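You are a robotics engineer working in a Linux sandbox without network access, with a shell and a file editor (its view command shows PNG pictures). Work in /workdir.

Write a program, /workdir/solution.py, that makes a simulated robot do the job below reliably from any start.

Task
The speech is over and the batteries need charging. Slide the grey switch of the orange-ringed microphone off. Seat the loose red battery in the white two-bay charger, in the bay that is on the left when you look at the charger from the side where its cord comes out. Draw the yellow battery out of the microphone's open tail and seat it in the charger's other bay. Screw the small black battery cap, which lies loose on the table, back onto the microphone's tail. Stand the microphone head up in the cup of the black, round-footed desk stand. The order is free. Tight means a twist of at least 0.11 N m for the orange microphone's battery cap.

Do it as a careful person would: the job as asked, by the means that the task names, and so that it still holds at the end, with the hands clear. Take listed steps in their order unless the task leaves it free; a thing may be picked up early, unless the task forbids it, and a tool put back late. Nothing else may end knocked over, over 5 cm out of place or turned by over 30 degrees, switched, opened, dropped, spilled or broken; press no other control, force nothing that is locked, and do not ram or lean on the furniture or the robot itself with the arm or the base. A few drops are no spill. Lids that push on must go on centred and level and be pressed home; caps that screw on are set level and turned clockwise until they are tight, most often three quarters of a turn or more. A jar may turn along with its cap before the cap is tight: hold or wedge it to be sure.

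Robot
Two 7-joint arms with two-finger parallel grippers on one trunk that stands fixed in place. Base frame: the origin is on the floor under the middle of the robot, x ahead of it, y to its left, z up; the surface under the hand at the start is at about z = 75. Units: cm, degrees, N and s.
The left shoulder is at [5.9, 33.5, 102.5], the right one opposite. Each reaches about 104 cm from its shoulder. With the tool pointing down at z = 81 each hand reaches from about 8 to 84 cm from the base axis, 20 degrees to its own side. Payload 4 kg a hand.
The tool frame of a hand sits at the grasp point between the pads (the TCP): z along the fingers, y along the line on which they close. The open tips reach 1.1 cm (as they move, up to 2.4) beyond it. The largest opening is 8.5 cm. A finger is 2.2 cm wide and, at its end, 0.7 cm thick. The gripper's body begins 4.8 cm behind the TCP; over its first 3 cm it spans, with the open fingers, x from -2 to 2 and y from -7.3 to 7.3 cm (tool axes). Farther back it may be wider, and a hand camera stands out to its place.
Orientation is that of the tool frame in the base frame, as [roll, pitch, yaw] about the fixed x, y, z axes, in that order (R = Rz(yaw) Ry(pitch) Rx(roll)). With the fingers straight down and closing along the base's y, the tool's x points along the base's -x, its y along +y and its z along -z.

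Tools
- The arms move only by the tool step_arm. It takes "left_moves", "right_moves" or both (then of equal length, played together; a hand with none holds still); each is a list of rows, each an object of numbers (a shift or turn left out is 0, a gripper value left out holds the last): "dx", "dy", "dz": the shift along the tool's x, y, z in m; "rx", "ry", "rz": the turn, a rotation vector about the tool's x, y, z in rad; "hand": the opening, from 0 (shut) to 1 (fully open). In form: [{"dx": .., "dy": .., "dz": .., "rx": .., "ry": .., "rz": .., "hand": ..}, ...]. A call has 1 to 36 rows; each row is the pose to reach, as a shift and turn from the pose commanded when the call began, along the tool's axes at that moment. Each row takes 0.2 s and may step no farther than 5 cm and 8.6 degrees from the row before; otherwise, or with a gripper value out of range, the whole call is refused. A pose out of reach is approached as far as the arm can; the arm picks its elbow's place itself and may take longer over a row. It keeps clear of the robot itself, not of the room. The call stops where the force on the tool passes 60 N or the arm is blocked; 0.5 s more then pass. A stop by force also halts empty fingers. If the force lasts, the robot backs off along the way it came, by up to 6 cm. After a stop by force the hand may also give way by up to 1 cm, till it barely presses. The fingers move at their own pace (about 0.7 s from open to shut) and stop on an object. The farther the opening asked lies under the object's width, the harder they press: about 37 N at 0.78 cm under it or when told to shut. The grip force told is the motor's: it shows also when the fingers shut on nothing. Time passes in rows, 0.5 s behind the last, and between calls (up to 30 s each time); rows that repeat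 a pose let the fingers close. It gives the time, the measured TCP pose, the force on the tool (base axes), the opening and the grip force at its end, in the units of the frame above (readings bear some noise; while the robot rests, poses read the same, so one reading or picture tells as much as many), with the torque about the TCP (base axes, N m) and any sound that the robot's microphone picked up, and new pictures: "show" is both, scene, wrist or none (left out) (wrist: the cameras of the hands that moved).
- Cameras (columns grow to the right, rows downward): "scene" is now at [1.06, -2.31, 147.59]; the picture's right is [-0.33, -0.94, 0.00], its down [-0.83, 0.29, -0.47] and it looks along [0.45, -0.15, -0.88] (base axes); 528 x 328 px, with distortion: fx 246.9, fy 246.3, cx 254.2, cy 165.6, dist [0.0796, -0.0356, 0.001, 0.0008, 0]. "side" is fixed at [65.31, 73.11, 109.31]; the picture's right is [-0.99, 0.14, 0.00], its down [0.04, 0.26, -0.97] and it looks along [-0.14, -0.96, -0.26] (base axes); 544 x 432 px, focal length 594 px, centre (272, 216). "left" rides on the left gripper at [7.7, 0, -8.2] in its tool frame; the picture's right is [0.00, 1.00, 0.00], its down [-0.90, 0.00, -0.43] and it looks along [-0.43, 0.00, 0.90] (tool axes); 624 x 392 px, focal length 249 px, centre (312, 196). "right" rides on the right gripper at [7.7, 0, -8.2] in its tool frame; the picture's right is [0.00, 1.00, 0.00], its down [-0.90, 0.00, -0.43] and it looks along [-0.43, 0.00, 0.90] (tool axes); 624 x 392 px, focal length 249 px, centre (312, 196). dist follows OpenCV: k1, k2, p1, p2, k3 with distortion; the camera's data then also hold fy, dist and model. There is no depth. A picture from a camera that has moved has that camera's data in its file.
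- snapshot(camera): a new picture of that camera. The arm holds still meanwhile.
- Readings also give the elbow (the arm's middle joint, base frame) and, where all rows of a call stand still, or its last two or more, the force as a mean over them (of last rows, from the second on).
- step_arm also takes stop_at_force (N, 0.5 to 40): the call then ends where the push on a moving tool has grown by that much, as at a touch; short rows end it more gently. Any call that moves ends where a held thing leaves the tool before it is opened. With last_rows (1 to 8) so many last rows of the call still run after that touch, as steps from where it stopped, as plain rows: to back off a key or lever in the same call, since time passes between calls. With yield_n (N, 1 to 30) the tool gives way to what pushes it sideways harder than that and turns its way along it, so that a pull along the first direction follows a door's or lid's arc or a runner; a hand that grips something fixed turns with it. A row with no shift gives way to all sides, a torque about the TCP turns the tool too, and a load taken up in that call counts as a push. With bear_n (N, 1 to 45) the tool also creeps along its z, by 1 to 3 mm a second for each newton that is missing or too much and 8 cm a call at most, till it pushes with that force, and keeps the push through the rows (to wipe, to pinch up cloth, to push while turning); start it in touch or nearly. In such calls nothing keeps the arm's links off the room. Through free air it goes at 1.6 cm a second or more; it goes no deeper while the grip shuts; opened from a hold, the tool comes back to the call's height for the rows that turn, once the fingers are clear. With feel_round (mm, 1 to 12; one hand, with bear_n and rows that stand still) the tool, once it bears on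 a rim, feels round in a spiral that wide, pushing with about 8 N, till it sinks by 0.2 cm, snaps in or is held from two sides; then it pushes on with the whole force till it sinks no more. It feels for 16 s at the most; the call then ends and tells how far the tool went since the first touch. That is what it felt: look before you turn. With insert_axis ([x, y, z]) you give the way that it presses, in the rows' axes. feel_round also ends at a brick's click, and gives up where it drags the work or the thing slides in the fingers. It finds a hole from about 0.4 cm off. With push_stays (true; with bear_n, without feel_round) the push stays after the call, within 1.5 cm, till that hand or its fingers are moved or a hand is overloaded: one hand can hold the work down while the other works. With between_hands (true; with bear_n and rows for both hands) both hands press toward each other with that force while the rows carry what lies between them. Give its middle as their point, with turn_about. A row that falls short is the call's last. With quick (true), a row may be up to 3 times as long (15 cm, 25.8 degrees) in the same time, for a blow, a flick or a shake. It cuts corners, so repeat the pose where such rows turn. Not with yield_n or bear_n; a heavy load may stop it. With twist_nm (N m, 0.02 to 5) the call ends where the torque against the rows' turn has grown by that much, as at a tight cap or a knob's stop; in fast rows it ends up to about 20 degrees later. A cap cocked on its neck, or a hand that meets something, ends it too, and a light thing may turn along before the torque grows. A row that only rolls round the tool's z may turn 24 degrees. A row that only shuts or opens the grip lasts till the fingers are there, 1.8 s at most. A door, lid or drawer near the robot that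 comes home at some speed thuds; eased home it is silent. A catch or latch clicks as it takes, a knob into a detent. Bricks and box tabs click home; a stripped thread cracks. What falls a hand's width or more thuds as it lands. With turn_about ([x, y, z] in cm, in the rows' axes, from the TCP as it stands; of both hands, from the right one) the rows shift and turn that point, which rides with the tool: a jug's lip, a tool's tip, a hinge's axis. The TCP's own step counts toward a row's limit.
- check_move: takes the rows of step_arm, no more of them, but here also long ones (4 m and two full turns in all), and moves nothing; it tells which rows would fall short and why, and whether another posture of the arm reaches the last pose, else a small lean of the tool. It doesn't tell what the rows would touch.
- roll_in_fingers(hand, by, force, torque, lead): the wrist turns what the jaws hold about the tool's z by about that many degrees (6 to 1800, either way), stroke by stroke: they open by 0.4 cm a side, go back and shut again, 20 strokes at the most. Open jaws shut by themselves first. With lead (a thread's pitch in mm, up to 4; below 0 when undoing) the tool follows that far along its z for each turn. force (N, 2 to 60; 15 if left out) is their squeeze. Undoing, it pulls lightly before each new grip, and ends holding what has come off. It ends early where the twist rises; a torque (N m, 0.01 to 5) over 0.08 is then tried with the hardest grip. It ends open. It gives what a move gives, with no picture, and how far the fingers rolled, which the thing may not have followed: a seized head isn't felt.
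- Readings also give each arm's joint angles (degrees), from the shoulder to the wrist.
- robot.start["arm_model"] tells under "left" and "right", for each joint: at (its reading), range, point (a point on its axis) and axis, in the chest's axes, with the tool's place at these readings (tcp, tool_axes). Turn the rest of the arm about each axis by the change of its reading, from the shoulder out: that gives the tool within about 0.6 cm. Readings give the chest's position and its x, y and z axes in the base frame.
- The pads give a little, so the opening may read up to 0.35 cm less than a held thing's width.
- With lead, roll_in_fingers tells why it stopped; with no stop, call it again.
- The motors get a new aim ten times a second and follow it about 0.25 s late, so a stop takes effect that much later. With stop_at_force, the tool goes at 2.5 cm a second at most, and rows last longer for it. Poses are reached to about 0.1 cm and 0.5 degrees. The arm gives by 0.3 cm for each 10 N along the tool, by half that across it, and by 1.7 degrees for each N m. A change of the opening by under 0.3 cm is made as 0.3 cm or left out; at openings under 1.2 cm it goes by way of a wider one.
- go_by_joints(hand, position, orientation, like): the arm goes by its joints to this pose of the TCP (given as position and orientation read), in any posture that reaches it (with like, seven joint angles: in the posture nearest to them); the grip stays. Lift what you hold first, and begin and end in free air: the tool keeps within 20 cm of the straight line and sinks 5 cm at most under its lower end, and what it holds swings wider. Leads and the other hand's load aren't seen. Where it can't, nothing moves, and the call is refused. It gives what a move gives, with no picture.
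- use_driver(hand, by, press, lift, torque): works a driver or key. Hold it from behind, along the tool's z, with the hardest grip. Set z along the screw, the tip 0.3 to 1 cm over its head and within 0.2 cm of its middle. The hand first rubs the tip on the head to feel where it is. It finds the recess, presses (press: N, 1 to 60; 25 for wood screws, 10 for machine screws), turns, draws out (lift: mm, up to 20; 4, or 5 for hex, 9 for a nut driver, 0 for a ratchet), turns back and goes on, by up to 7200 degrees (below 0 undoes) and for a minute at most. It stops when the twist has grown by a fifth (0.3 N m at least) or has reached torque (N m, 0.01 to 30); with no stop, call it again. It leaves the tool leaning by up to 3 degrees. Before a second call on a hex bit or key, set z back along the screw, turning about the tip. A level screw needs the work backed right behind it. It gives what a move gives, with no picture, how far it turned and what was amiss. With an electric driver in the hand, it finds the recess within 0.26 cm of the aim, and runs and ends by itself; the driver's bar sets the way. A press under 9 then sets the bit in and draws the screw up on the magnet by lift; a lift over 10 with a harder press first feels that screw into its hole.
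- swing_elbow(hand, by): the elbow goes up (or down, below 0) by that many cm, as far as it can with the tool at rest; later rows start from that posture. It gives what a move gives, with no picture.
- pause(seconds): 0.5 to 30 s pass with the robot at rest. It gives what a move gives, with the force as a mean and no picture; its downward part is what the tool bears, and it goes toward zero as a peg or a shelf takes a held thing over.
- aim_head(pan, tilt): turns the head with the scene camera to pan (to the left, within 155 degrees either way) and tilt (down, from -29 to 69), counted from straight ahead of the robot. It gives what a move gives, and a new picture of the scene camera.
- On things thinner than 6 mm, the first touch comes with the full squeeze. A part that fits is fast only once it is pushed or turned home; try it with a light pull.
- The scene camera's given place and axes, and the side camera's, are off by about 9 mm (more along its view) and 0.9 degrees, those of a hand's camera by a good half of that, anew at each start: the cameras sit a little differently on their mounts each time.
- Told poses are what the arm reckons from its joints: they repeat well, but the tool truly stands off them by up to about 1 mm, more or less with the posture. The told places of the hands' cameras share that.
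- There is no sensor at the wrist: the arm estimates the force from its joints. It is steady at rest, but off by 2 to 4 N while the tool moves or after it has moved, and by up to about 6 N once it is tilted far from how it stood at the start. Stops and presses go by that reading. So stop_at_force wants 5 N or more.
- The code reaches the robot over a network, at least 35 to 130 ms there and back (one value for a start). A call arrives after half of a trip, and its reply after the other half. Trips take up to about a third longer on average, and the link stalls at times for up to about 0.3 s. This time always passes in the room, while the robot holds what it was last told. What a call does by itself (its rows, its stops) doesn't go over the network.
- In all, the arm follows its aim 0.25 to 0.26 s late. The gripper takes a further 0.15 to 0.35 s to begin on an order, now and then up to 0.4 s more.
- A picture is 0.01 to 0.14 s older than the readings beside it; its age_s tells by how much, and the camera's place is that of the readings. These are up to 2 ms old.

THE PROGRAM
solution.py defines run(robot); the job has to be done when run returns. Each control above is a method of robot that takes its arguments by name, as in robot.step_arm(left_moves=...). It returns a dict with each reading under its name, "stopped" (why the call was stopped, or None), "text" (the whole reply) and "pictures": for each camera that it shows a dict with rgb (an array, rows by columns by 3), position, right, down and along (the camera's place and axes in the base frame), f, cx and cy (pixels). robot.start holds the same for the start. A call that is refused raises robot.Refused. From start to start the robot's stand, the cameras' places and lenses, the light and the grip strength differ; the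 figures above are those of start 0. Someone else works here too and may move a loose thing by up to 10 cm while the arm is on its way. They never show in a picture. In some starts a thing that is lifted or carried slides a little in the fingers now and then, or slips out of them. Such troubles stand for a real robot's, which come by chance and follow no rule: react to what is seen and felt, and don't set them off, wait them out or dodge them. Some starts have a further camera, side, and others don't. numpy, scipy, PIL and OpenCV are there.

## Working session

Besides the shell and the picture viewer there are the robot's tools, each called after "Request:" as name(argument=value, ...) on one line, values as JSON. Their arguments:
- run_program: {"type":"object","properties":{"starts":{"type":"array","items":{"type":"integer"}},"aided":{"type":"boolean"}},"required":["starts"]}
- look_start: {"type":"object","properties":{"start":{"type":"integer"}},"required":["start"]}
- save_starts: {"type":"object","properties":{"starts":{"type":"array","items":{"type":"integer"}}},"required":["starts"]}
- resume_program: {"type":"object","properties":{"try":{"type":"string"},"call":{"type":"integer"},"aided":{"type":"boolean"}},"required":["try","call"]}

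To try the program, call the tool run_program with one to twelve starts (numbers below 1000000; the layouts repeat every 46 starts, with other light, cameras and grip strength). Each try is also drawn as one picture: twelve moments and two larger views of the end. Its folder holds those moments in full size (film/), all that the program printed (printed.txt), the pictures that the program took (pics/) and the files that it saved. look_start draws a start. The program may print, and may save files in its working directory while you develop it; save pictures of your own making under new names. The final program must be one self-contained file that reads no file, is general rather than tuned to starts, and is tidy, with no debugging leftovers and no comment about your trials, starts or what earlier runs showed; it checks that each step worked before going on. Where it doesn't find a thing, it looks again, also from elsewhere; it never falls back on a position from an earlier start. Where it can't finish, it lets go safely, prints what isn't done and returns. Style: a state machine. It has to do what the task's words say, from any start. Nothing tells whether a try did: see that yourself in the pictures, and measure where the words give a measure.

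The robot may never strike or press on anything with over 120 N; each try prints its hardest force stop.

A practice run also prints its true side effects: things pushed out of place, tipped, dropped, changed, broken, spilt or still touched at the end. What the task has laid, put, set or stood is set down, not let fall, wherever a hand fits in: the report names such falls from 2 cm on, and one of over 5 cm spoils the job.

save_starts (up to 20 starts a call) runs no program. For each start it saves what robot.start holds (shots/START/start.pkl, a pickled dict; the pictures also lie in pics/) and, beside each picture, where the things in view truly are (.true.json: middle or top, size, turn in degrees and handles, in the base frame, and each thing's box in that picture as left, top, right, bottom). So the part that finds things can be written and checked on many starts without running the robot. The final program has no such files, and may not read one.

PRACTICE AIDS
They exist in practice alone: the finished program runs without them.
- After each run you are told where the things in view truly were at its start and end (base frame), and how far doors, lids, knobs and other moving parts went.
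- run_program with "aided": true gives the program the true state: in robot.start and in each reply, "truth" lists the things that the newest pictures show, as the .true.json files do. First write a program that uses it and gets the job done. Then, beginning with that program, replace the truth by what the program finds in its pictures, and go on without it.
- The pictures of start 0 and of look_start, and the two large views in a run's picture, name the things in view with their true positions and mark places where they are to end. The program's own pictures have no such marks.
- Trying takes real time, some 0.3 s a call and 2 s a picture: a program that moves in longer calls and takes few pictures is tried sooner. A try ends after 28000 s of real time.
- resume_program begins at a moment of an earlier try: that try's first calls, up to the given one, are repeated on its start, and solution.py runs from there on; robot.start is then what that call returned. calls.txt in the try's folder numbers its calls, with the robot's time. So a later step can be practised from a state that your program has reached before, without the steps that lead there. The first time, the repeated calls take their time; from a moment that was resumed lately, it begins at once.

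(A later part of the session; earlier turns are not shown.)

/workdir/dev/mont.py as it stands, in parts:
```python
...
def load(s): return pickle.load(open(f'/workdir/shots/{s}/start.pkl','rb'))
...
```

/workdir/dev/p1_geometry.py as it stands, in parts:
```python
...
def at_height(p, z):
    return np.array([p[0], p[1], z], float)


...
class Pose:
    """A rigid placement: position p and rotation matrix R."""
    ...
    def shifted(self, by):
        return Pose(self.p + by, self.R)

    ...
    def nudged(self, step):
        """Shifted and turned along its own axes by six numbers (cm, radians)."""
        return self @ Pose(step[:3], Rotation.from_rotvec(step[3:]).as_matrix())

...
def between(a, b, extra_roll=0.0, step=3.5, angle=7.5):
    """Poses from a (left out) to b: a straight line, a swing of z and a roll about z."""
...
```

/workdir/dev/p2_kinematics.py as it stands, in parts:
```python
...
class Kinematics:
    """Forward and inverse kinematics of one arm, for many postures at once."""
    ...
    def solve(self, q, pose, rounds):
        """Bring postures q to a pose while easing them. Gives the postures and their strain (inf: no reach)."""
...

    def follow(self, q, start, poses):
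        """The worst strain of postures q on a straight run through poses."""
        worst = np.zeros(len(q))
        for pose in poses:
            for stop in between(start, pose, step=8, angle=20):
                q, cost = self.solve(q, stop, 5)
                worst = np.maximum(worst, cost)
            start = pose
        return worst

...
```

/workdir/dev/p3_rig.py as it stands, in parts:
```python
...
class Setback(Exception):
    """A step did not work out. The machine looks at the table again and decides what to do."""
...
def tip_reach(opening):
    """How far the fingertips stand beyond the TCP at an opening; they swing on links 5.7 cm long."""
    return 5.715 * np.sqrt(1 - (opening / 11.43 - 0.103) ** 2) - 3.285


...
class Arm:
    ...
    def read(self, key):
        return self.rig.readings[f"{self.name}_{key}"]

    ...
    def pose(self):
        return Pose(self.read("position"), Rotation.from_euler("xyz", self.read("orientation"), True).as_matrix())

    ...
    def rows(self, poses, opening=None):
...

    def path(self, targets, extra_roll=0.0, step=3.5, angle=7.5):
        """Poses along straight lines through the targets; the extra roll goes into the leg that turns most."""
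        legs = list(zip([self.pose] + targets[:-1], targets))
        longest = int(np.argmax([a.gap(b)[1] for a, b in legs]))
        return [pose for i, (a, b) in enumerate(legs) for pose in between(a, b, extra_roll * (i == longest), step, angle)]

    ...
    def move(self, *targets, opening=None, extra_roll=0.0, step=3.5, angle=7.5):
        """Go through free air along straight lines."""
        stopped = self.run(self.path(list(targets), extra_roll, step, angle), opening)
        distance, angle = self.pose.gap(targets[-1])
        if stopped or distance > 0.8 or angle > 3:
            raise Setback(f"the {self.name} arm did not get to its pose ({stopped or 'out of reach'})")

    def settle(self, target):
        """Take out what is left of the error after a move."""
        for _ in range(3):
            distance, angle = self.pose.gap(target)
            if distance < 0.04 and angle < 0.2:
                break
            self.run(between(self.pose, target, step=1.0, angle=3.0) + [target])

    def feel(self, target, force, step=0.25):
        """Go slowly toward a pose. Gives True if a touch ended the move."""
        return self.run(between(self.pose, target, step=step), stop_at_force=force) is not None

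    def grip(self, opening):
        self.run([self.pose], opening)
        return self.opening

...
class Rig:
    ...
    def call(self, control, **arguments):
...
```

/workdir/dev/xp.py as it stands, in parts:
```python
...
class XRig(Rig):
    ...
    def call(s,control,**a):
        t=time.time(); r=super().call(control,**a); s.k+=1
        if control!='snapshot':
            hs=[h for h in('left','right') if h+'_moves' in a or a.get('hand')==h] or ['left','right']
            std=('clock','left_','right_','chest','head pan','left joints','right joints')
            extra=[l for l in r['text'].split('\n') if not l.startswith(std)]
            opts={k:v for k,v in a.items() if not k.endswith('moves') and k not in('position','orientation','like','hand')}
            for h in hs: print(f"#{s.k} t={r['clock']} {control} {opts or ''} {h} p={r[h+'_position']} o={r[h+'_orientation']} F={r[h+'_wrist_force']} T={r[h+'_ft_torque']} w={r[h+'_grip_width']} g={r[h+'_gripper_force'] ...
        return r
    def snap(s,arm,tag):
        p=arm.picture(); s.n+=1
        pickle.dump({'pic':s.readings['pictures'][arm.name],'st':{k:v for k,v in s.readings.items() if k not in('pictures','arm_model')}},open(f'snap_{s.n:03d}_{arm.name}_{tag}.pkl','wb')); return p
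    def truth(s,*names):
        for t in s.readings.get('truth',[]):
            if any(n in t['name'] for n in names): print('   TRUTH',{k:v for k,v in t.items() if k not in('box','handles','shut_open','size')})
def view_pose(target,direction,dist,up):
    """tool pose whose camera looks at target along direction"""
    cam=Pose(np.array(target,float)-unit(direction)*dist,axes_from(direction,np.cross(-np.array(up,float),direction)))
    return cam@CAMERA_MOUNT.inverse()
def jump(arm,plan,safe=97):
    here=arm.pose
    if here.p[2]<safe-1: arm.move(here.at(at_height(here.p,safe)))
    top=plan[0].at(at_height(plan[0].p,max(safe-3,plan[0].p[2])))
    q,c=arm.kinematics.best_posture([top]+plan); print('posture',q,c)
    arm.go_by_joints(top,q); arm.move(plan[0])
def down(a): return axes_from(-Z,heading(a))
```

```bash
cd /workdir; cut -c1-210 runs/005_start0/printed.txt | head -40; ls dev
```

```text
posture [ 18.62  51.51 -45.32  58.26  34.2   81.92 123.7 ] 0.8098744756011473
#1 t=2.6 go_by_joints  left p=[53.98, -3.05, 94.01] o=[180.0, 0.3, 179.7] F=[-1.2, 1.9, 0.7] T=[-0.26, -0.05, -0.1] w=8.51 g=0.0 q=[19, 51, -44, 59, 33, 81, 124]  
#2 t=4.2 step_arm  left p=[53.96, -2.95, 79.9] o=[179.8, -0.2, -179.8] F=[0.1, 1.4, -0.8] T=[-0.27, -0.03, -0.09] w=8.51 g=0.1 q=[19, 60, -40, 68, 38, 65, 120]  
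#3 t=6.0 step_arm  left p=[53.97, -2.93, 79.98] o=[179.8, -0.2, -179.8] F=[0.4, 1.4, -1.3] T=[-0.33, 0.06, -0.11] w=0.0 g=30.3 q=[19, 60, -40, 69, 38, 65, 120]  
#4 t=6.8 step_arm  left p=[53.96, -3.07, 78.21] o=[-179.7, -0.3, -179.8] F=[0.2, 0.6, 1.3] T=[-0.29, 0.04, 0.01] w=0.0 g=29.8 q=[19, 61, -39, 69, 38, 62, 119]  
#5 t=10.1 step_arm {'stop_at_force': 5} left p=[54.02, -2.94, 77.38] o=[179.9, -0.1, -179.8] F=[-0.2, 1.7, 1.7] T=[-0.3, -0.14, 0.02] w=0.0 g=29.6 q=[19, 62, -39, 70, 39, 62, 119] stopped in row 13 (left hand):
#6 t=11.2 pause {'seconds': 0.5} left p=[54.02, -2.96, 77.38] o=[179.9, -0.1, -179.8] F=[0.0, 1.3, 1.2] T=[-0.31, -0.15, 0.01] w=0.0 g=29.2 q=[19, 62, -39, 70, 39, 62, 119]  
#6 t=11.2 pause {'seconds': 0.5} right p=[50.68, -19.55, 105.0] o=[-180.0, 0.0, -180.0] F=[0.0, 0.3, 0.2] T=[-0.02, 0.0, 0.02] w=8.51 g=0.1 q=[-12, 29, -49, 77, 22, 83, 145]  
tip 2.399603949614696
#7 t=12.0 step_arm  left p=[53.86, -3.02, 79.99] o=[180.0, 0.4, 179.7] F=[-0.1, 1.7, -1.0] T=[-0.39, 0.0, 0.02] w=0.0 g=29.6 q=[19, 59, -40, 70, 38, 64, 120]  
#8 t=13.2 step_arm  left p=[53.89, -3.02, 80.03] o=[180.0, 0.4, 179.7] F=[0.3, 1.4, -1.0] T=[-0.32, 0.0, 0.06] w=1.4 g=0.1 q=[19, 59, -40, 69, 38, 64, 120]  
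#9 t=14.0 step_arm  left p=[54.07, -3.05, 78.18] o=[-179.7, -0.3, -179.8] F=[0.5, 2.2, 0.1] T=[-0.45, 0.03, -0.03] w=1.4 g=0.2 q=[19, 61, -39, 69, 38, 62, 120]  
#10 t=17.0 step_arm {'stop_at_force': 5} left p=[54.05, -3.01, 77.44] o=[-179.7, -0.3, -179.8] F=[1.0, 1.6, 1.3] T=[-0.24, 0.12, -0.02] w=1.4 g=0.7 q=[19, 62, -39, 70, 38, 62, 119] stopped in row 12 (left hand)
#11 t=18.1 pause {'seconds': 0.5} left p=[54.04, -3.01, 77.44] o=[-179.7, -0.3, -179.8] F=[0.9, 1.6, 0.9] T=[-0.26, 0.12, -0.03] w=1.4 g=0.2 q=[19, 62, -39, 70, 38, 62, 119]  
#11 t=18.1 pause {'seconds': 0.5} right p=[50.67, -19.55, 105.0] o=[-180.0, 0.0, -180.0] F=[-0.4, 0.1, -0.4] T=[-0.03, -0.05, 0.04] w=8.51 g=0.0 q=[-12, 29, -49, 77, 22, 83, 145]  
tip 2.4289150382181033
#12 t=18.9 step_arm  left p=[53.98, -2.96, 79.97] o=[-180.0, 0.3, 179.7] F=[0.1, 2.9, 0.3] T=[-0.38, 0.08, -0.03] w=1.4 g=0.0 q=[19, 59, -40, 69, 38, 64, 120]  
#13 t=20.3 step_arm  left p=[54.01, -2.98, 80.02] o=[-180.0, 0.3, 179.7] F=[0.1, 3.0, 0.3] T=[-0.41, 0.06, -0.02] w=3.4 g=0.1 q=[19, 59, -40, 69, 38, 64, 120]  
#14 t=21.1 step_arm  left p=[53.98, -3.04, 78.15] o=[179.9, -0.2, -179.8] F=[1.0, 2.0, 0.7] T=[-0.39, 0.21, 0.06] w=3.4 g=0.1 q=[19, 61, -39, 69, 38, 63, 119]  
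#15 t=24.5 step_arm {'stop_at_force': 5} left p=[54.0, -2.97, 77.32] o=[179.9, -0.2, -179.8] F=[-0.1, 1.9, 0.8] T=[-0.32, -0.01, -0.03] w=3.4 g=0.1 q=[19, 62, -38, 69, 38, 62, 119] stopped in row 13 (left hand)
#16 t=25.6 pause {'seconds': 0.5} left p=[54.01, -2.97, 77.32] o=[179.9, -0.2, -179.8] F=[-0.1, 1.6, 0.5] T=[-0.31, -0.04, -0.04] w=3.4 g=0.0 q=[19, 62, -38, 69, 38, 62, 119]  
#16 t=25.6 pause {'seconds': 0.5} right p=[50.67, -19.55, 105.0] o=[-180.0, 0.0, -180.0] F=[-0.5, -0.3, -0.7] T=[0.0, -0.06, 0.02] w=8.51 g=0.0 q=[-12, 29, -49, 77, 22, 83, 145]  
tip 2.3209000226524727
#17 t=26.4 step_arm  left p=[53.95, -2.97, 80.05] o=[-180.0, 0.3, 179.7] F=[-0.6, 1.7, 0.6] T=[-0.42, -0.07, -0.03] w=3.4 g=0.0 q=[19, 59, -39, 69, 38, 64, 120]  
#18 t=27.8 step_arm  left p=[53.97, -3.03, 79.97] o=[-180.0, 0.3, 179.7] F=[-0.6, 1.3, 0.7] T=[-0.32, -0.05, -0.02] w=8.51 g=0.1 q=[19, 59, -39, 69, 38, 64, 120]  
#19 t=28.6 step_arm  left p=[54.01, -3.03, 78.25] o=[179.9, -0.1, -179.8] F=[-0.8, 0.5, 0.7] T=[-0.13, -0.01, 0.03] w=8.51 g=0.0 q=[19, 61, -39, 69, 38, 63, 119]  
#20 t=33.6 step_arm {'stop_at_force': 5} left p=[54.01, -2.92, 76.09] o=[179.9, -0.1, -179.8] F=[-0.6, 0.2, 2.1] T=[-0.24, -0.13, 0.0] w=8.51 g=0.0 q=[19, 62, -38, 70, 39, 60, 119]  
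#21 t=35.0 step_arm {'stop_at_force': 5} left p=[54.0, -3.01, 76.07] o=[180.0, 0.0, 179.7] F=[-0.4, 0.2, 2.0] T=[-0.18, -0.14, 0.1] w=8.51 g=0.0 q=[19, 62, -38, 70, 39, 60, 119] stopped in row 4 (left hand): th
#22 t=36.1 pause {'seconds': 0.5} left p=[54.0, -3.0, 76.07] o=[180.0, 0.0, 179.7] F=[-0.7, 0.2, 1.4] T=[-0.21, -0.14, 0.09] w=8.51 g=0.1 q=[19, 62, -38, 70, 39, 60, 119]  
#22 t=36.1 pause {'seconds': 0.5} right p=[50.68, -19.55, 105.0] o=[-180.0, 0.0, -180.0] F=[-0.5, -0.9, -0.3] T=[0.11, -0.07, 0.02] w=8.51 g=0.1 q=[-12, 29, -49, 77, 22, 83, 145]  
tip 1.1031322409397593
#23 t=37.1 step_arm  left p=[53.93, -2.97, 80.01] o=[-179.9, 0.1, -179.8] F=[1.5, 0.6, -1.1] T=[-0.17, 0.18, -0.07] w=8.51 g=0.1 q=[19, 59, -39, 69, 37, 64, 120]  
posture [-11.78  68.93 -25.   116.07  91.56 -75.54   2.2 ] 2.1205727985639955
Traceback (most recent call last):
  File "solution.py", line 8, in run
    jump(R,[view_pose([43,9,77.5],[0.0,1,-0.3],17,Z)]); g.snap(R,'obs0')
lib0.py
m.py
mont.py
p1_geometry.py
p2_kinematics.py
p3_rig.py
survey.py
t_kin.py
xp.py
```

```bash
cd /workdir; python3 - <<'E'
s=open('dev/xp.py').read()
s=s.replace("""extra=[l for l in r['text'].split('\\n') if not l.startswith(std)]""","""extra=[l[:260] for l in r['text'].split('\\n') if not l.startswith(std) and l!=r['stopped']]""")
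s=s.replace("""T={r[h+'_ft_torque']} ""","").replace("r['stopped'] or '',extra or '')","(r['stopped'] or '')[:90],extra or '')")
open('dev/xp.py','w').write(s)
E
cat > solution.py <<'E'
exec(open('/workdir/dev/xp.py').read())
def run(robot):
    g=XRig(robot); L,R=g.left,g.right
    L.move(L.pose.at([45,30,107]))
    jump(R,[view_pose([43,11.7,77.5],[0.0,1,-0.33],22,Z)]); g.snap(R,'obs0')
    c=np.array([55.4,7.5,75.7]); G=Pose(at_height(c,75.15+tip_reach(1.4)),down(-80))
    P=Pose([43,11.7,80.5],down(180))
    back=R.pose; R.move(back.shifted([0,-12,4]))
    jump(L,[G.shifted(5*Z),G,G.shifted(5*Z),P]); L.grip(3.5); g.snap(L,'pre'); L.move(G,step=1); L.settle(G); g.snap(L,'at'); L.grip(0); g.snap(L,'held')
    L.move(G.shifted(5*Z),step=1.5); g.snap(L,'held_up'); L.move(P.shifted(2.5*Z)); L.move(P.shifted(1*Z)); L.settle(P.shifted(1*Z)); g.snap(L,'over'); R.move(back); g.snap(R,'obs1'); g.truth('rechargeable')
    L.feel(P.shifted(-2*Z),6,0.1); g.snap(L,'touch'); g.snap(R,'obs2'); g.truth('rechargeable')
    for i in range(2):
        L.feel(L.pose.shifted(-0.6*Z),15,0.1); g.snap(R,'obs3'); g.truth('rechargeable')
    L.grip(2.4); L.move(P.shifted(3*Z)); g.snap(L,'after'); g.snap(R,'obs4'); g.truth('rechargeable')
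    L.grip(0); L.feel(P.shifted(-2*Z),6,0.1)
    for i in range(2):
        L.feel(L.pose.shifted(-1.2*Z),20,0.1); g.snap(R,'obs5'); g.truth('rechargeable')
    L.move(P.shifted(3*Z)); g.snap(L,'after2'); g.snap(R,'obs6'); g.truth('rechargeable')
E
```

```text
(no output)
```

Request:
run_program(starts=[0], aided=true)

```text
start 0: the program crashed; ended at 2 s after 2 calls; force stops 0; side effects: none; picture: runs/006_start0/film.png
truly, at the start (base frame, cm): orange microphone switch middle [60.0, -16.9, 79.3], slid to 1.0 (shut 0.0, open 1.0); rechargeable cell middle [55.4, 7.5, 75.7], turned -170.0 degrees; right charger bay top [43.0, 11.7, 76.8], turned 90.0 degrees; rechargeable cell middle [60.0, -7.0, 76.6], turned -90.0 degrees; left charger bay top [43.0, 6.3, 76.8], turned 90.0 degrees; orange-ringed microphone middle [60.0, -16.3, 77.1], turned -90.0 degrees; cup of the desk stand top [77.0, 15.0, 77.0], turned 180.0 degrees; reset key middle [41.0, -36.2, 80.8], slid to -0.0 (shut 0.0, open 0.2); timer power switch middle [45.9, -36.6, 77.5], slid to 0.0 (shut 0.0, open 1.2); cell charger middle [43.0, 9.0, 76.5], turned 90.0 degrees; applause cassette middle [48.2, 26.0, 75.6], turned -90.0 degrees; start and stop key middle [41.0, -40.8, 80.8], slid to -0.0 (shut 0.0, open 0.2); pen pot middle [27.0, 32.0, 79.9], turned 180.0 degrees; charger cord middle [28.2, 11.3, 76.5]; rubber stamp middle [61.0, 20.0, 78.8], turned -90.0 degrees; timer plug middle [25.0, -15.0, 79.2], turned 180.0 degrees
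truly, at the end (base frame, cm): orange microphone switch middle [60.0, -16.9, 79.3], slid to 1.0 (shut 0.0, open 1.0); rechargeable cell middle [55.4, 7.5, 75.7], turned -170.0 degrees; right charger bay top [43.0, 11.7, 76.8], turned 90.0 degrees; rechargeable cell middle [60.0, -7.0, 76.6], turned -90.0 degrees; left charger bay top [43.0, 6.3, 76.8], turned 90.0 degrees; orange-ringed microphone middle [60.0, -16.3, 77.1], turned -90.0 degrees; cup of the desk stand top [77.0, 15.0, 77.0], turned 180.0 degrees; ballot box lid middle [30.1, 50.0, 89.5], turned to -0.0 degrees (shut 0.0, open 105.0); reset key middle [41.0, -36.2, 80.8], slid to -0.0 (shut 0.0, open 0.2); applause cassette middle [48.2, 26.0, 75.6], turned -90.0 degrees; timer power switch middle [45.9, -36.6, 77.5], slid to 0.0 (shut 0.0, open 1.2); ink pad lid middle [52.4, 37.0, 75.5], turned to 175.0 degrees (shut 0.0, open 175.0); voting card middle [44.0, 40.0, 75.2], its own corners [[47.1, 35.9, 75.0], [46.5, 44.4, 75.0], [41.0, 44.0, 75.0], [41.6, 35.6, 75.0]], 100% lying open; pen pot middle [27.0, 32.0, 79.9], turned 180.0 degrees; start and stop key middle [41.0, -40.8, 80.8], slid to -0.0 (shut 0.0, open 0.2); rubber stamp middle [61.0, 20.0, 78.8], turned -90.0 degrees
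truly, parts that move: orange microphone switch slides from 0 (shut) to 10 (open) mm: 10 at the start, 10 to 10 on the way, 10 at the end; reset key slides from 0 (shut) to 2 (open) mm: -0 at the start, -0 to -0 on the way, -0 at the end; timer power switch slides from 0 (shut) to 12 (open) mm: 0 at the start, 0 to 0 on the way, 0 at the end; start and stop key slides from 0 (shut) to 2 (open) mm: -0 at the start, -0 to -0 on the way, -0 at the end; ballot box lid turns from 0 (shut) to 105 (open) degrees: -0 at the start, -0 to -0 on the way, -0 at the end; ink pad lid turns from 0 (shut) to 175 (open) degrees: 175 at the start, 175 to 175 on the way, 175 at the end
#1 t=1.4 step_arm  left p=[44.97, 30.11, 107.02] o=[-179.8, -0.1, 179.9] F=[1.1, 0.0, -0.1] w=8.51 g=0.0 q=[-22, 14, -34, 88, 8, 80, 168]  
posture [-14.37  67.25 -23.95 116.98  94.16 -75.19   0.6 ] 1.662520895818201
Traceback (most recent call last):
  File "solution.py", line 5, in run
    jump(R,[view_pose([43,11.7,77.5],[0.0,1,-0.33],22,Z)]); g.snap(R,'obs0')
    ~~~~^^^^^^^^^^^^^^^^^^^^^^^^^^^^^^^^^^^^^^^^^^^^^^^^^^
  File "<string>", line 35, in jump
  File "<string>", line 126, in go_by_joints
  File "<string>", line 12, in call
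  File "<string>", line 142, in call
<run_path>.Setback: go_by_joints was refused: it found no way there; nothing moved
```

```bash
cd /workdir; python3 - <<'E'
s=open('dev/p2_kinematics.py').read()
i=s.index("    def follow(")
s=s[:i]+'''    def follow(self, q, poses):
        """The worst strain met when the arm runs from posture q through closely spaced poses."""
        q, worst = q[None], 0.0
        for i, pose in enumerate(poses):
            q, cost = self.solve(q, pose, 6)
            worst = max(worst, float(cost[0]) * min(1.0, 0.25 + 3 * i / len(poses)))
            if worst == np.inf:
                break
        return worst

    def strain_at(self, pose):
        """The strain of the easiest posture at a pose."""
        seeds = np.array([[0, 45, -40, 80, wrist, bend, roll] for wrist, bend in ((30, 60), (0, -45))
                          for roll in (-130, 0, 130)], float)
        q, cost = self.solve(seeds, pose, 25)
        return float(np.where(np.abs(q[:, 4]) < 110, cost, np.inf).min())


'''
open('dev/p2_kinematics.py','w').write(s)
s=open('dev/p3_rig.py').read()
i=s.index("    def path(");j=s.index("    def settle(")
s=s[:i]+'''    def path(self, targets, extra_roll=0.0, step=3.5, angle=7.5, start=None):
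        """Poses along straight lines through the targets; the extra roll goes into the leg that turns most."""
        legs = list(zip([start or self.pose] + targets[:-1], targets))
        longest = int(np.argmax([a.gap(b)[1] for a, b in legs]))
        return [pose for i, (a, b) in enumerate(legs) for pose in between(a, b, extra_roll * (i == longest), step, angle)]

    def allows(self, poses):
        """Whether the arm can play these poses from where it stands."""
        stride = max(3, -(-len(poses) // 36))
        try:
            reply = self.rig.robot.check_move(**self.rows(poses[::-1][::stride][::-1]))
        except self.rig.robot.Refused:
            return False
        return "fall short" not in reply["text"]

    def play(self, poses, opening=None):
        """Play poses in free air and make sure that the last one is reached."""
        stopped = self.run(poses, opening)
        distance, angle = self.pose.gap(poses[-1])
        if stopped or distance > 0.8 or angle > 3:
            raise Setback(f"the {self.name} arm did not get to its pose ({stopped or 'out of reach'})")

    def move(self, *targets, opening=None, step=3.5, angle=7.5):
        self.play(self.path(list(targets), step=step, angle=angle), opening)

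    def travel(self, plans, height, costs=None, opening=None, step=3.5):
        """Of several plans (lists of poses) choose the easiest, and go to its first pose, crossing at the given
        height. Gives the number of the plan."""
        here, ways = self.pose, []
        for i, plan in enumerate(plans):
            via = [pose.at(at_height(pose.p, height)) for pose in (here, plan[0]) if pose.p[2] < height] + [plan[0]]
            rest = self.path(plan[1:], start=plan[0]) if len(plan) > 1 else []
            direct = len(self.path(via))
            for roll in (0, -360, 360):
                lead = self.path(via, roll, step)
                if roll and len(self.path(via, roll)) > direct + 42:
                    continue
                strain = self.kinematics.follow(self.joints, (lead + rest)[::-1][::2][::-1])
                ways.append((strain + 0.005 * len(lead) + (costs[i] if costs else 0), i, lead, rest))
        for cost, i, lead, rest in sorted(ways, key=lambda way: way[0])[:8]:
            if np.isfinite(cost) and self.allows(lead + rest):
                self.play(lead, opening)
                return i
        raise Setback(f"the {self.name} arm finds no way to its work")

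'''+s[j:]
open('dev/p3_rig.py','w').write(s)
s=open('dev/xp.py').read()
i=s.index("def jump");j=s.index("def down")
s=s[:i]+"def jump(arm,plan,safe=92): arm.travel([plan],safe)\n"+s[j:]
open('dev/xp.py','w').write(s)
s=open('solution.py').read()
s=s.replace("    L.move(L.pose.at([45,30,107]))\n","")
open('solution.py','w').write(s)
E
```

```text
(no output)
```

Request:
run_program(starts=[0], aided=true)

```text
start 0: the program crashed; ended at 0 s after 0 calls; force stops 0; side effects: none; picture: runs/007_start0/film.png
truly, at the start (base frame, cm): orange microphone switch middle [60.0, -16.9, 79.3], slid to 1.0 (shut 0.0, open 1.0); rechargeable cell middle [55.4, 7.5, 75.7], turned -170.0 degrees; right charger bay top [43.0, 11.7, 76.8], turned 90.0 degrees; rechargeable cell middle [60.0, -7.0, 76.6], turned -90.0 degrees; left charger bay top [43.0, 6.3, 76.8], turned 90.0 degrees; orange-ringed microphone middle [60.0, -16.3, 77.1], turned -90.0 degrees; cup of the desk stand top [77.0, 15.0, 77.0], turned 180.0 degrees; reset key middle [41.0, -36.2, 80.8], slid to -0.0 (shut 0.0, open 0.2); timer power switch middle [45.9, -36.6, 77.5], slid to 0.0 (shut 0.0, open 1.2); cell charger middle [43.0, 9.0, 76.5], turned 90.0 degrees; applause cassette middle [48.2, 26.0, 75.6], turned -90.0 degrees; start and stop key middle [41.0, -40.8, 80.8], slid to -0.0 (shut 0.0, open 0.2); pen pot middle [27.0, 32.0, 79.9], turned 180.0 degrees; charger cord middle [28.2, 11.3, 76.5]; rubber stamp middle [61.0, 20.0, 78.8], turned -90.0 degrees; timer plug middle [25.0, -15.0, 79.2], turned 180.0 degrees
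truly, at the end (base frame, cm): orange microphone switch middle [60.0, -16.9, 79.3], slid to 1.0 (shut 0.0, open 1.0); rechargeable cell middle [55.4, 7.5, 75.7], turned -170.0 degrees; right charger bay top [43.0, 11.7, 76.8], turned 90.0 degrees; rechargeable cell middle [60.0, -7.0, 76.6], turned -90.0 degrees; left charger bay top [43.0, 6.3, 76.8], turned 90.0 degrees; orange-ringed microphone middle [60.0, -16.3, 77.1], turned -90.0 degrees; cup of the desk stand top [77.0, 15.0, 77.0], turned 180.0 degrees; reset key middle [41.0, -36.2, 80.8], slid to -0.0 (shut 0.0, open 0.2); timer power switch middle [45.9, -36.6, 77.5], slid to 0.0 (shut 0.0, open 1.2); cell charger middle [43.0, 9.0, 76.5], turned 90.0 degrees; applause cassette middle [48.2, 26.0, 75.6], turned -90.0 degrees; start and stop key middle [41.0, -40.8, 80.8], slid to -0.0 (shut 0.0, open 0.2); pen pot middle [27.0, 32.0, 79.9], turned 180.0 degrees; charger cord middle [28.2, 11.3, 76.5]; rubber stamp middle [61.0, 20.0, 78.8], turned -90.0 degrees; timer plug middle [25.0, -15.0, 79.2], turned 180.0 degrees
truly, parts that move: orange microphone switch slides from 0 (shut) to 10 (open) mm: 10 at the start, 10 to 10 on the way, 10 at the end; reset key slides from 0 (shut) to 2 (open) mm: -0 at the start, -0 to -0 on the way, -0 at the end; timer power switch slides from 0 (shut) to 12 (open) mm: 0 at the start, 0 to 0 on the way, 0 at the end; start and stop key slides from 0 (shut) to 2 (open) mm: -0 at the start, -0 to -0 on the way, -0 at the end
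Traceback (most recent call last):
  File "solution.py", line 4, in run
    jump(R,[view_pose([43,11.7,77.5],[0.0,1,-0.33],22,Z)]); g.snap(R,'obs0')
    ~~~~^^^^^^^^^^^^^^^^^^^^^^^^^^^^^^^^^^^^^^^^^^^^^^^^^^
  File "<string>", line 30, in jump
  File "<string>", line 128, in travel
<run_path>.Setback: the right arm finds no way to its work
```

```bash
cd /workdir; sed -i 's/\[0.0,1,-0.33\],22,Z)/[0.0,1,-0.25],20,-Z)/' solution.py; cat > dev/fake.py <<'E'
# kinematic stand-in robot for offline dry runs
import pickle,copy
exec(open('/workdir/dev/xp.py').read())
class Fake:
    class Refused(Exception): pass
    def __init__(s,k=0):
        s.start=pickle.load(open(f'/workdir/shots/{k}/start.pkl','rb')); s.st=copy.deepcopy(s.start)
        chest=Pose(s.st['chest position'],np.array(s.st['chest axes']).T)
        s.K={h:Kinematics(s.st['arm_model'][h],chest) for h in('left','right')}
    def check_move(s,**k): return {'text':'ok'}
    def step_arm(s,**k):
        for h in('left','right'):
            rows=k.get(h+'_moves')
            if not rows: continue
            P=Pose(s.st[h+'_position'],Rotation.from_euler('xyz',s.st[h+'_orientation'],True).as_matrix()); q=np.array([s.st[h+'_joint angles']],float)
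            for r in rows:
                T=P.nudged(np.array([r['dx']*100,r['dy']*100,r['dz']*100,r['rx'],r['ry'],r['rz']])); q,c=s.K[h].solve(q,T,6)
                if 'hand' in r: s.st[h+'_grip_width']=r['hand']*8.5
            s.st[h+'_position']=T.p.round(2).tolist(); s.st[h+'_orientation']=Rotation.from_matrix(T.R).as_euler('xyz',True).round(2).tolist(); s.st[h+'_joint angles']=q[0].tolist()
        return dict(s.st,text='')
    def __getattr__(s,n): return lambda **k: dict(s.st,text='',pictures=s.start['pictures'])
if __name__=='__main__':
    import os,runpy; os.makedirs('/tmp/fk',exist_ok=True); os.chdir('/tmp/fk'); runpy.run_path('/workdir/solution.py')['run'](Fake())
E
python3 dev/fake.py | cut -c1-200 | head -14
```

```text
#1 t=0.0 step_arm  right p=[46.75, -7.75, 98.35] o=[-160.21, -16.88, 38.89] F=[0.0, 0.0, 0.0] w=8.51 g=0.1 q=[-11, 26, -38, 98, -10, 51, 24]  ['']
#2 t=0.0 step_arm  right p=[43.0, 3.52, 89.02] o=[180.0, 50.41, -90.0] F=[0.0, 0.0, 0.0] w=8.51 g=0.1 q=[-12, 46, -46, 116, -60, 19, -53]  ['']
#3 t=0.0 step_arm  right p=[43.0, 3.52, 83.06] o=[-180.0, 50.41, -90.0] F=[0.0, 0.0, 0.0] w=8.51 g=0.1 q=[-15, 59, -51, 116, -63, 8, -41]  ['']
#5 t=0.0 step_arm  right p=[43.0, -8.48, 87.06] o=[180.0, 50.41, -90.0] F=[0.0, 0.0, 0.0] w=8.51 g=0.1 q=[-27, 45, -40, 120, -53, 30, -45]  ['']
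#6 t=0.0 step_arm  left p=[55.4, 7.5, 82.58] o=[180.0, 0.0, -80.0] F=[0.0, 0.0, 0.0] w=8.51 g=0.0 q=[12, 50, -29, 79, 26, 58, 34]  ['']
#7 t=0.0 step_arm  left p=[55.4, 7.5, 82.58] o=[180.0, 0.0, -80.0] F=[0.0, 0.0, 0.0] w=3.5 g=0.0 q=[11, 50, -31, 79, 27, 58, 33]  ['']
#9 t=0.0 step_arm  left p=[55.4, 7.5, 77.58] o=[180.0, 0.0, -80.0] F=[0.0, 0.0, 0.0] w=3.5 g=0.0 q=[9, 56, -35, 81, 36, 55, 27]  ['']
#11 t=0.0 step_arm  left p=[55.4, 7.5, 77.58] o=[180.0, 0.0, -80.0] F=[0.0, 0.0, 0.0] w=0.0 g=0.0 q=[8, 56, -36, 81, 37, 55, 26]  ['']
#13 t=0.0 step_arm  left p=[55.4, 7.5, 82.58] o=[180.0, 0.0, -80.0] F=[0.0, 0.0, 0.0] w=0.0 g=0.0 q=[6, 53, -41, 79, 36, 61, 27]  ['']
#15 t=0.0 step_arm  left p=[43.0, 11.7, 83.0] o=[180.0, 0.0, 180.0] F=[0.0, 0.0, 0.0] w=0.0 g=0.0 q=[-7, 49, -61, 106, 52, 58, 103]  ['']
#16 t=0.0 step_arm  left p=[43.0, 11.7, 81.5] o=[180.0, 0.0, 180.0] F=[0.0, 0.0, 0.0] w=0.0 g=0.0 q=[-6, 50, -59, 107, 53, 56, 102]  ['']
#18 t=0.0 step_arm  right p=[43.0, 3.52, 83.06] o=[180.0, 50.41, -90.0] F=[0.0, 0.0, 0.0] w=8.51 g=0.1 q=[-14, 58, -51, 116, -66, 8, -38]  ['']
#20 t=0.0 step_arm {'stop_at_force': 6} left p=[43.0, 11.7, 79.3] o=[180.0, 0.0, 180.0] F=[0.0, 0.0, 0.0] w=0.0 g=0.0 q=[-4, 50, -53, 108, 53, 51, 103]  ['']
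#21 t=0.0 step_arm {'stop_at_force': 6} left p=[43.0, 11.7, 78.5] o=[180.0, 0.0, 180.0] F=[0.0, 0.0, 0.0] w=0.0 g=0.0 q=[-3, 51, -52, 108, 54, 50, 102]  ['']
```

```bash
cd /workdir; sed -i 's/\[0.0,1,-0.25\],20,-Z)/[0.0,1,-0.2],23,-Z)/' solution.py; sed -i "s/ and l!=r\['stopped'\]\]/ and l and l!=r['stopped']]/" dev/xp.py
```

```text
(no output)
```

Request:
run_program(starts=[0], aided=true)

```text
start 0: the program crashed; ended at 0 s after 1 calls; force stops 0; side effects: none; picture: runs/008_start0/film.png
truly, at the start (base frame, cm): orange microphone switch middle [60.0, -16.9, 79.3], slid to 1.0 (shut 0.0, open 1.0); rechargeable cell middle [55.4, 7.5, 75.7], turned -170.0 degrees; right charger bay top [43.0, 11.7, 76.8], turned 90.0 degrees; rechargeable cell middle [60.0, -7.0, 76.6], turned -90.0 degrees; left charger bay top [43.0, 6.3, 76.8], turned 90.0 degrees; orange-ringed microphone middle [60.0, -16.3, 77.1], turned -90.0 degrees; cup of the desk stand top [77.0, 15.0, 77.0], turned 180.0 degrees; reset key middle [41.0, -36.2, 80.8], slid to -0.0 (shut 0.0, open 0.2); timer power switch middle [45.9, -36.6, 77.5], slid to 0.0 (shut 0.0, open 1.2); cell charger middle [43.0, 9.0, 76.5], turned 90.0 degrees; applause cassette middle [48.2, 26.0, 75.6], turned -90.0 degrees; start and stop key middle [41.0, -40.8, 80.8], slid to -0.0 (shut 0.0, open 0.2); pen pot middle [27.0, 32.0, 79.9], turned 180.0 degrees; charger cord middle [28.2, 11.3, 76.5]; rubber stamp middle [61.0, 20.0, 78.8], turned -90.0 degrees; timer plug middle [25.0, -15.0, 79.2], turned 180.0 degrees
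truly, at the end (base frame, cm): orange microphone switch middle [60.0, -16.9, 79.3], slid to 1.0 (shut 0.0, open 1.0); rechargeable cell middle [55.4, 7.5, 75.7], turned -170.0 degrees; right charger bay top [43.0, 11.7, 76.8], turned 90.0 degrees; rechargeable cell middle [60.0, -7.0, 76.6], turned -90.0 degrees; left charger bay top [43.0, 6.3, 76.8], turned 90.0 degrees; orange-ringed microphone middle [60.0, -16.3, 77.1], turned -90.0 degrees; cup of the desk stand top [77.0, 15.0, 77.0], turned 180.0 degrees; reset key middle [41.0, -36.2, 80.8], slid to -0.0 (shut 0.0, open 0.2); timer power switch middle [45.9, -36.6, 77.5], slid to 0.0 (shut 0.0, open 1.2); cell charger middle [43.0, 9.0, 76.5], turned 90.0 degrees; applause cassette middle [48.2, 26.0, 75.6], turned -90.0 degrees; start and stop key middle [41.0, -40.8, 80.8], slid to -0.0 (shut 0.0, open 0.2); pen pot middle [27.0, 32.0, 79.9], turned 180.0 degrees; charger cord middle [28.2, 11.3, 76.5]; rubber stamp middle [61.0, 20.0, 78.8], turned -90.0 degrees; timer plug middle [25.0, -15.0, 79.2], turned 180.0 degrees
truly, parts that move: orange microphone switch slides from 0 (shut) to 10 (open) mm: 10 at the start, 10 to 10 on the way, 10 at the end; reset key slides from 0 (shut) to 2 (open) mm: -0 at the start, -0 to -0 on the way, -0 at the end; timer power switch slides from 0 (shut) to 12 (open) mm: 0 at the start, 0 to 0 on the way, 0 at the end; start and stop key slides from 0 (shut) to 2 (open) mm: -0 at the start, -0 to -0 on the way, -0 at the end
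Traceback (most recent call last):
  File "solution.py", line 4, in run
    jump(R,[view_pose([43,11.7,77.5],[0.0,1,-0.2],23,-Z)]); g.snap(R,'obs0')
    ~~~~^^^^^^^^^^^^^^^^^^^^^^^^^^^^^^^^^^^^^^^^^^^^^^^^^^
  File "<string>", line 30, in jump
  File "<string>", line 128, in travel
<run_path>.Setback: the right arm finds no way to its work
```

```bash
cd /workdir; python3 - <<'E'
s=open('dev/p3_rig.py').read()
s=s.replace('''            reply = self.rig.robot.check_move(**self.rows(poses[::-1][::stride][::-1]))
        except self.rig.robot.Refused:
''','''            reply = self.rig.call("check_move", **self.rows(poses[::-1][::stride][::-1]))
        except Setback:
''')
open('dev/p3_rig.py','w').write(s)
s=open('dev/xp.py').read()
s=s.replace("""        t=time.time(); r=super().call(control,**a); s.k+=1
        if control!='snapshot':""","""        try: r=super().call(control,**a); s.k+=1
        except Setback as e: print('REFUSED',e); raise
        if control=='check_move':
            if 'short' in r['text']: print('check',len(list(a.values())[0]),r['text'][:400])
        elif control!='snapshot':""")
open('dev/xp.py','w').write(s)
s=open('solution.py').read()
s=s.replace("jump(R,[view_pose([43,11.7,77.5],[0.0,1,-0.2],23,-Z)]);","R.travel([[view_pose([43,11.7,77.5],d,23,-Z)] for d in ([0,1,-.2],[0,1,-.35],[0.3,1,-.35],[0,1,-.6])],92,[0,1,2,3]);")
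open('solution.py','w').write(s)
E
```

```text
(no output)
```

Request:
run_program(starts=[0], aided=true)

```text
start 0: the program ran to its end; ended at 54 s after 47 calls; force stops 0; side effects: none; picture: runs/009_start0/film.png
truly, at the start (base frame, cm): orange microphone switch middle [60.0, -16.9, 79.3], slid to 1.0 (shut 0.0, open 1.0); rechargeable cell middle [55.4, 7.5, 75.7], turned -170.0 degrees; right charger bay top [43.0, 11.7, 76.8], turned 90.0 degrees; rechargeable cell middle [60.0, -7.0, 76.6], turned -90.0 degrees; left charger bay top [43.0, 6.3, 76.8], turned 90.0 degrees; orange-ringed microphone middle [60.0, -16.3, 77.1], turned -90.0 degrees; cup of the desk stand top [77.0, 15.0, 77.0], turned 180.0 degrees; reset key middle [41.0, -36.2, 80.8], slid to -0.0 (shut 0.0, open 0.2); timer power switch middle [45.9, -36.6, 77.5], slid to 0.0 (shut 0.0, open 1.2); cell charger middle [43.0, 9.0, 76.5], turned 90.0 degrees; applause cassette middle [48.2, 26.0, 75.6], turned -90.0 degrees; start and stop key middle [41.0, -40.8, 80.8], slid to -0.0 (shut 0.0, open 0.2); pen pot middle [27.0, 32.0, 79.9], turned 180.0 degrees; charger cord middle [28.2, 11.3, 76.5]; rubber stamp middle [61.0, 20.0, 78.8], turned -90.0 degrees; timer plug middle [25.0, -15.0, 79.2], turned 180.0 degrees
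truly, at the end (base frame, cm): rechargeable cell middle [43.1, 11.5, 77.5], turned 90.0 degrees; right charger bay top [43.0, 11.7, 76.8], turned 90.0 degrees; rechargeable cell middle [60.0, -7.0, 76.6], turned -90.0 degrees; left charger bay top [43.0, 6.3, 76.8], turned 90.0 degrees; orange-ringed microphone middle [60.0, -16.3, 77.1], turned -90.0 degrees; cup of the desk stand top [77.0, 15.0, 77.0], turned 180.0 degrees; cell charger middle [43.0, 9.0, 76.5], turned 90.0 degrees; charger cord middle [28.2, 11.3, 76.5]; charger plug middle [25.0, -5.0, 79.2], turned 180.0 degrees; applause cassette middle [48.2, 26.0, 75.6], turned -90.0 degrees; rubber stamp middle [61.0, 20.0, 78.8], turned -90.0 degrees; timer plug middle [25.0, -15.0, 79.2], turned 180.0 degrees; pen pot middle [27.0, 32.0, 79.9], turned 180.0 degrees; ink pad lid middle [52.4, 37.0, 75.5], turned to 175.0 degrees (shut 0.0, open 175.0); voting card middle [44.0, 40.0, 75.2], its own corners [[47.1, 35.9, 75.0], [46.5, 44.4, 75.0], [41.0, 44.0, 75.0], [41.6, 35.6, 75.0]], 100% lying open; timer cord middle [29.0, -24.9, 76.5]
truly, parts that move: orange microphone switch slides from 0 (shut) to 10 (open) mm: 10 at the start, 10 to 10 on the way, 10 at the end; reset key slides from 0 (shut) to 2 (open) mm: -0 at the start, -0 to -0 on the way, -0 at the end; timer power switch slides from 0 (shut) to 12 (open) mm: 0 at the start, 0 to 0 on the way, 0 at the end; start and stop key slides from 0 (shut) to 2 (open) mm: -0 at the start, -0 to -0 on the way, -0 at the end; ink pad lid turns from 0 (shut) to 175 (open) degrees: 175 at the start, 175 to 175 on the way, 175 at the end
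w=1.4 g=37.0 q=[6, 42, -35, 108, 36, 41, 118]  
   TRUTH {'name': 'rechargeable cell', 'centre': [43.1, 11.6, 77.9], 'yaw': 90.0, 'tilt': 90, 'foot_top_z': [77.1, 78.7]}
   TRUTH {'name': 'rechargeable cell', 'centre': [60.0, -7.0, 76.6], 'yaw': -90.0, 'tilt': 87, 'foot_top_z': [75.7, 77.4]}
#35 t=38.9 step_arm  left p=[43.01, 11.6, 79.78] o=[-179.9, 0.0, -179.7] F=[-0.3, 0.8, -0.3] w=2.39 g=0.1 q=[6, 42, -35, 108, 36, 41, 117]  
#36 t=39.9 step_arm  left p=[42.95, 11.77, 82.86] o=[-179.9, 0.1, 179.8] F=[-0.5, 0.4, -1.4] w=2.39 g=0.1 q=[4, 39, -38, 107, 33, 46, 120]  
   TRUTH {'name': 'rechargeable cell', 'centre': [43.1, 11.6, 77.9], 'yaw': 90.0, 'tilt': 90, 'foot_top_z': [77.1, 78.7]}
   TRUTH {'name': 'rechargeable cell', 'centre': [60.0, -7.0, 76.6], 'yaw': -90.0, 'tilt': 87, 'foot_top_z': [75.7, 77.4]}
#39 t=41.5 step_arm  left p=[42.97, 11.79, 82.81] o=[179.6, 0.2, 179.8] F=[-0.6, -0.1, -0.5] w=0.0 g=29.2 q=[5, 39, -38, 107, 33, 46, 120]  
#40 t=46.5 step_arm {'stop_at_force': 6} left p=[42.98, 11.77, 80.99] o=[-179.9, 0.0, 179.8] F=[0.5, 0.0, 0.7] w=0.0 g=29.8 q=[5, 41, -37, 108, 35, 43, 119] stopped in row 22 (left hand): the force on the tool changed by as much as was asked; the  
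#41 t=49.7 step_arm {'stop_at_force': 20} left p=[42.97, 11.58, 80.57] o=[-179.7, 0.1, 179.6] F=[-4.2, -0.2, 18.2] w=0.0 g=26.9 q=[6, 41, -36, 108, 35, 42, 118]  
   TRUTH {'name': 'rechargeable cell', 'centre': [43.1, 11.5, 77.5], 'yaw': 90.0, 'tilt': 90, 'foot_top_z': [76.8, 78.2]}
   TRUTH {'name': 'rechargeable cell', 'centre': [60.0, -7.0, 76.6], 'yaw': -90.0, 'tilt': 87, 'foot_top_z': [75.7, 77.4]}
#43 t=52.7 step_arm {'stop_at_force': 20} left p=[42.96, 11.61, 80.6] o=[-179.8, 0.1, 179.6] F=[-0.4, 0.6, 2.9] w=0.0 g=29.9 q=[6, 41, -37, 108, 35, 42, 118] stopped in row 11 (left hand): the force on the tool changed by as much as was asked; the  
   TRUTH {'name': 'rechargeable cell', 'centre': [43.1, 11.5, 77.5], 'yaw': 90.0, 'tilt': 90, 'foot_top_z': [76.8, 78.3]}
   TRUTH {'name': 'rechargeable cell', 'centre': [60.0, -7.0, 76.6], 'yaw': -90.0, 'tilt': 87, 'foot_top_z': [75.7, 77.4]}
#45 t=53.6 step_arm  left p=[43.06, 11.66, 83.43] o=[-179.9, -0.1, -179.9] F=[-0.2, 0.9, 0.9] w=0.0 g=30.1 q=[4, 39, -39, 106, 32, 47, 120]  
   TRUTH {'name': 'rechargeable cell', 'centre': [43.1, 11.5, 77.5], 'yaw': 90.0, 'tilt': 90, 'foot_top_z': [76.8, 78.3]}
   TRUTH {'name': 'rechargeable cell', 'centre': [60.0, -7.0, 76.6], 'yaw': -90.0, 'tilt': 87, 'foot_top_z': [75.7, 77.4]}
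```

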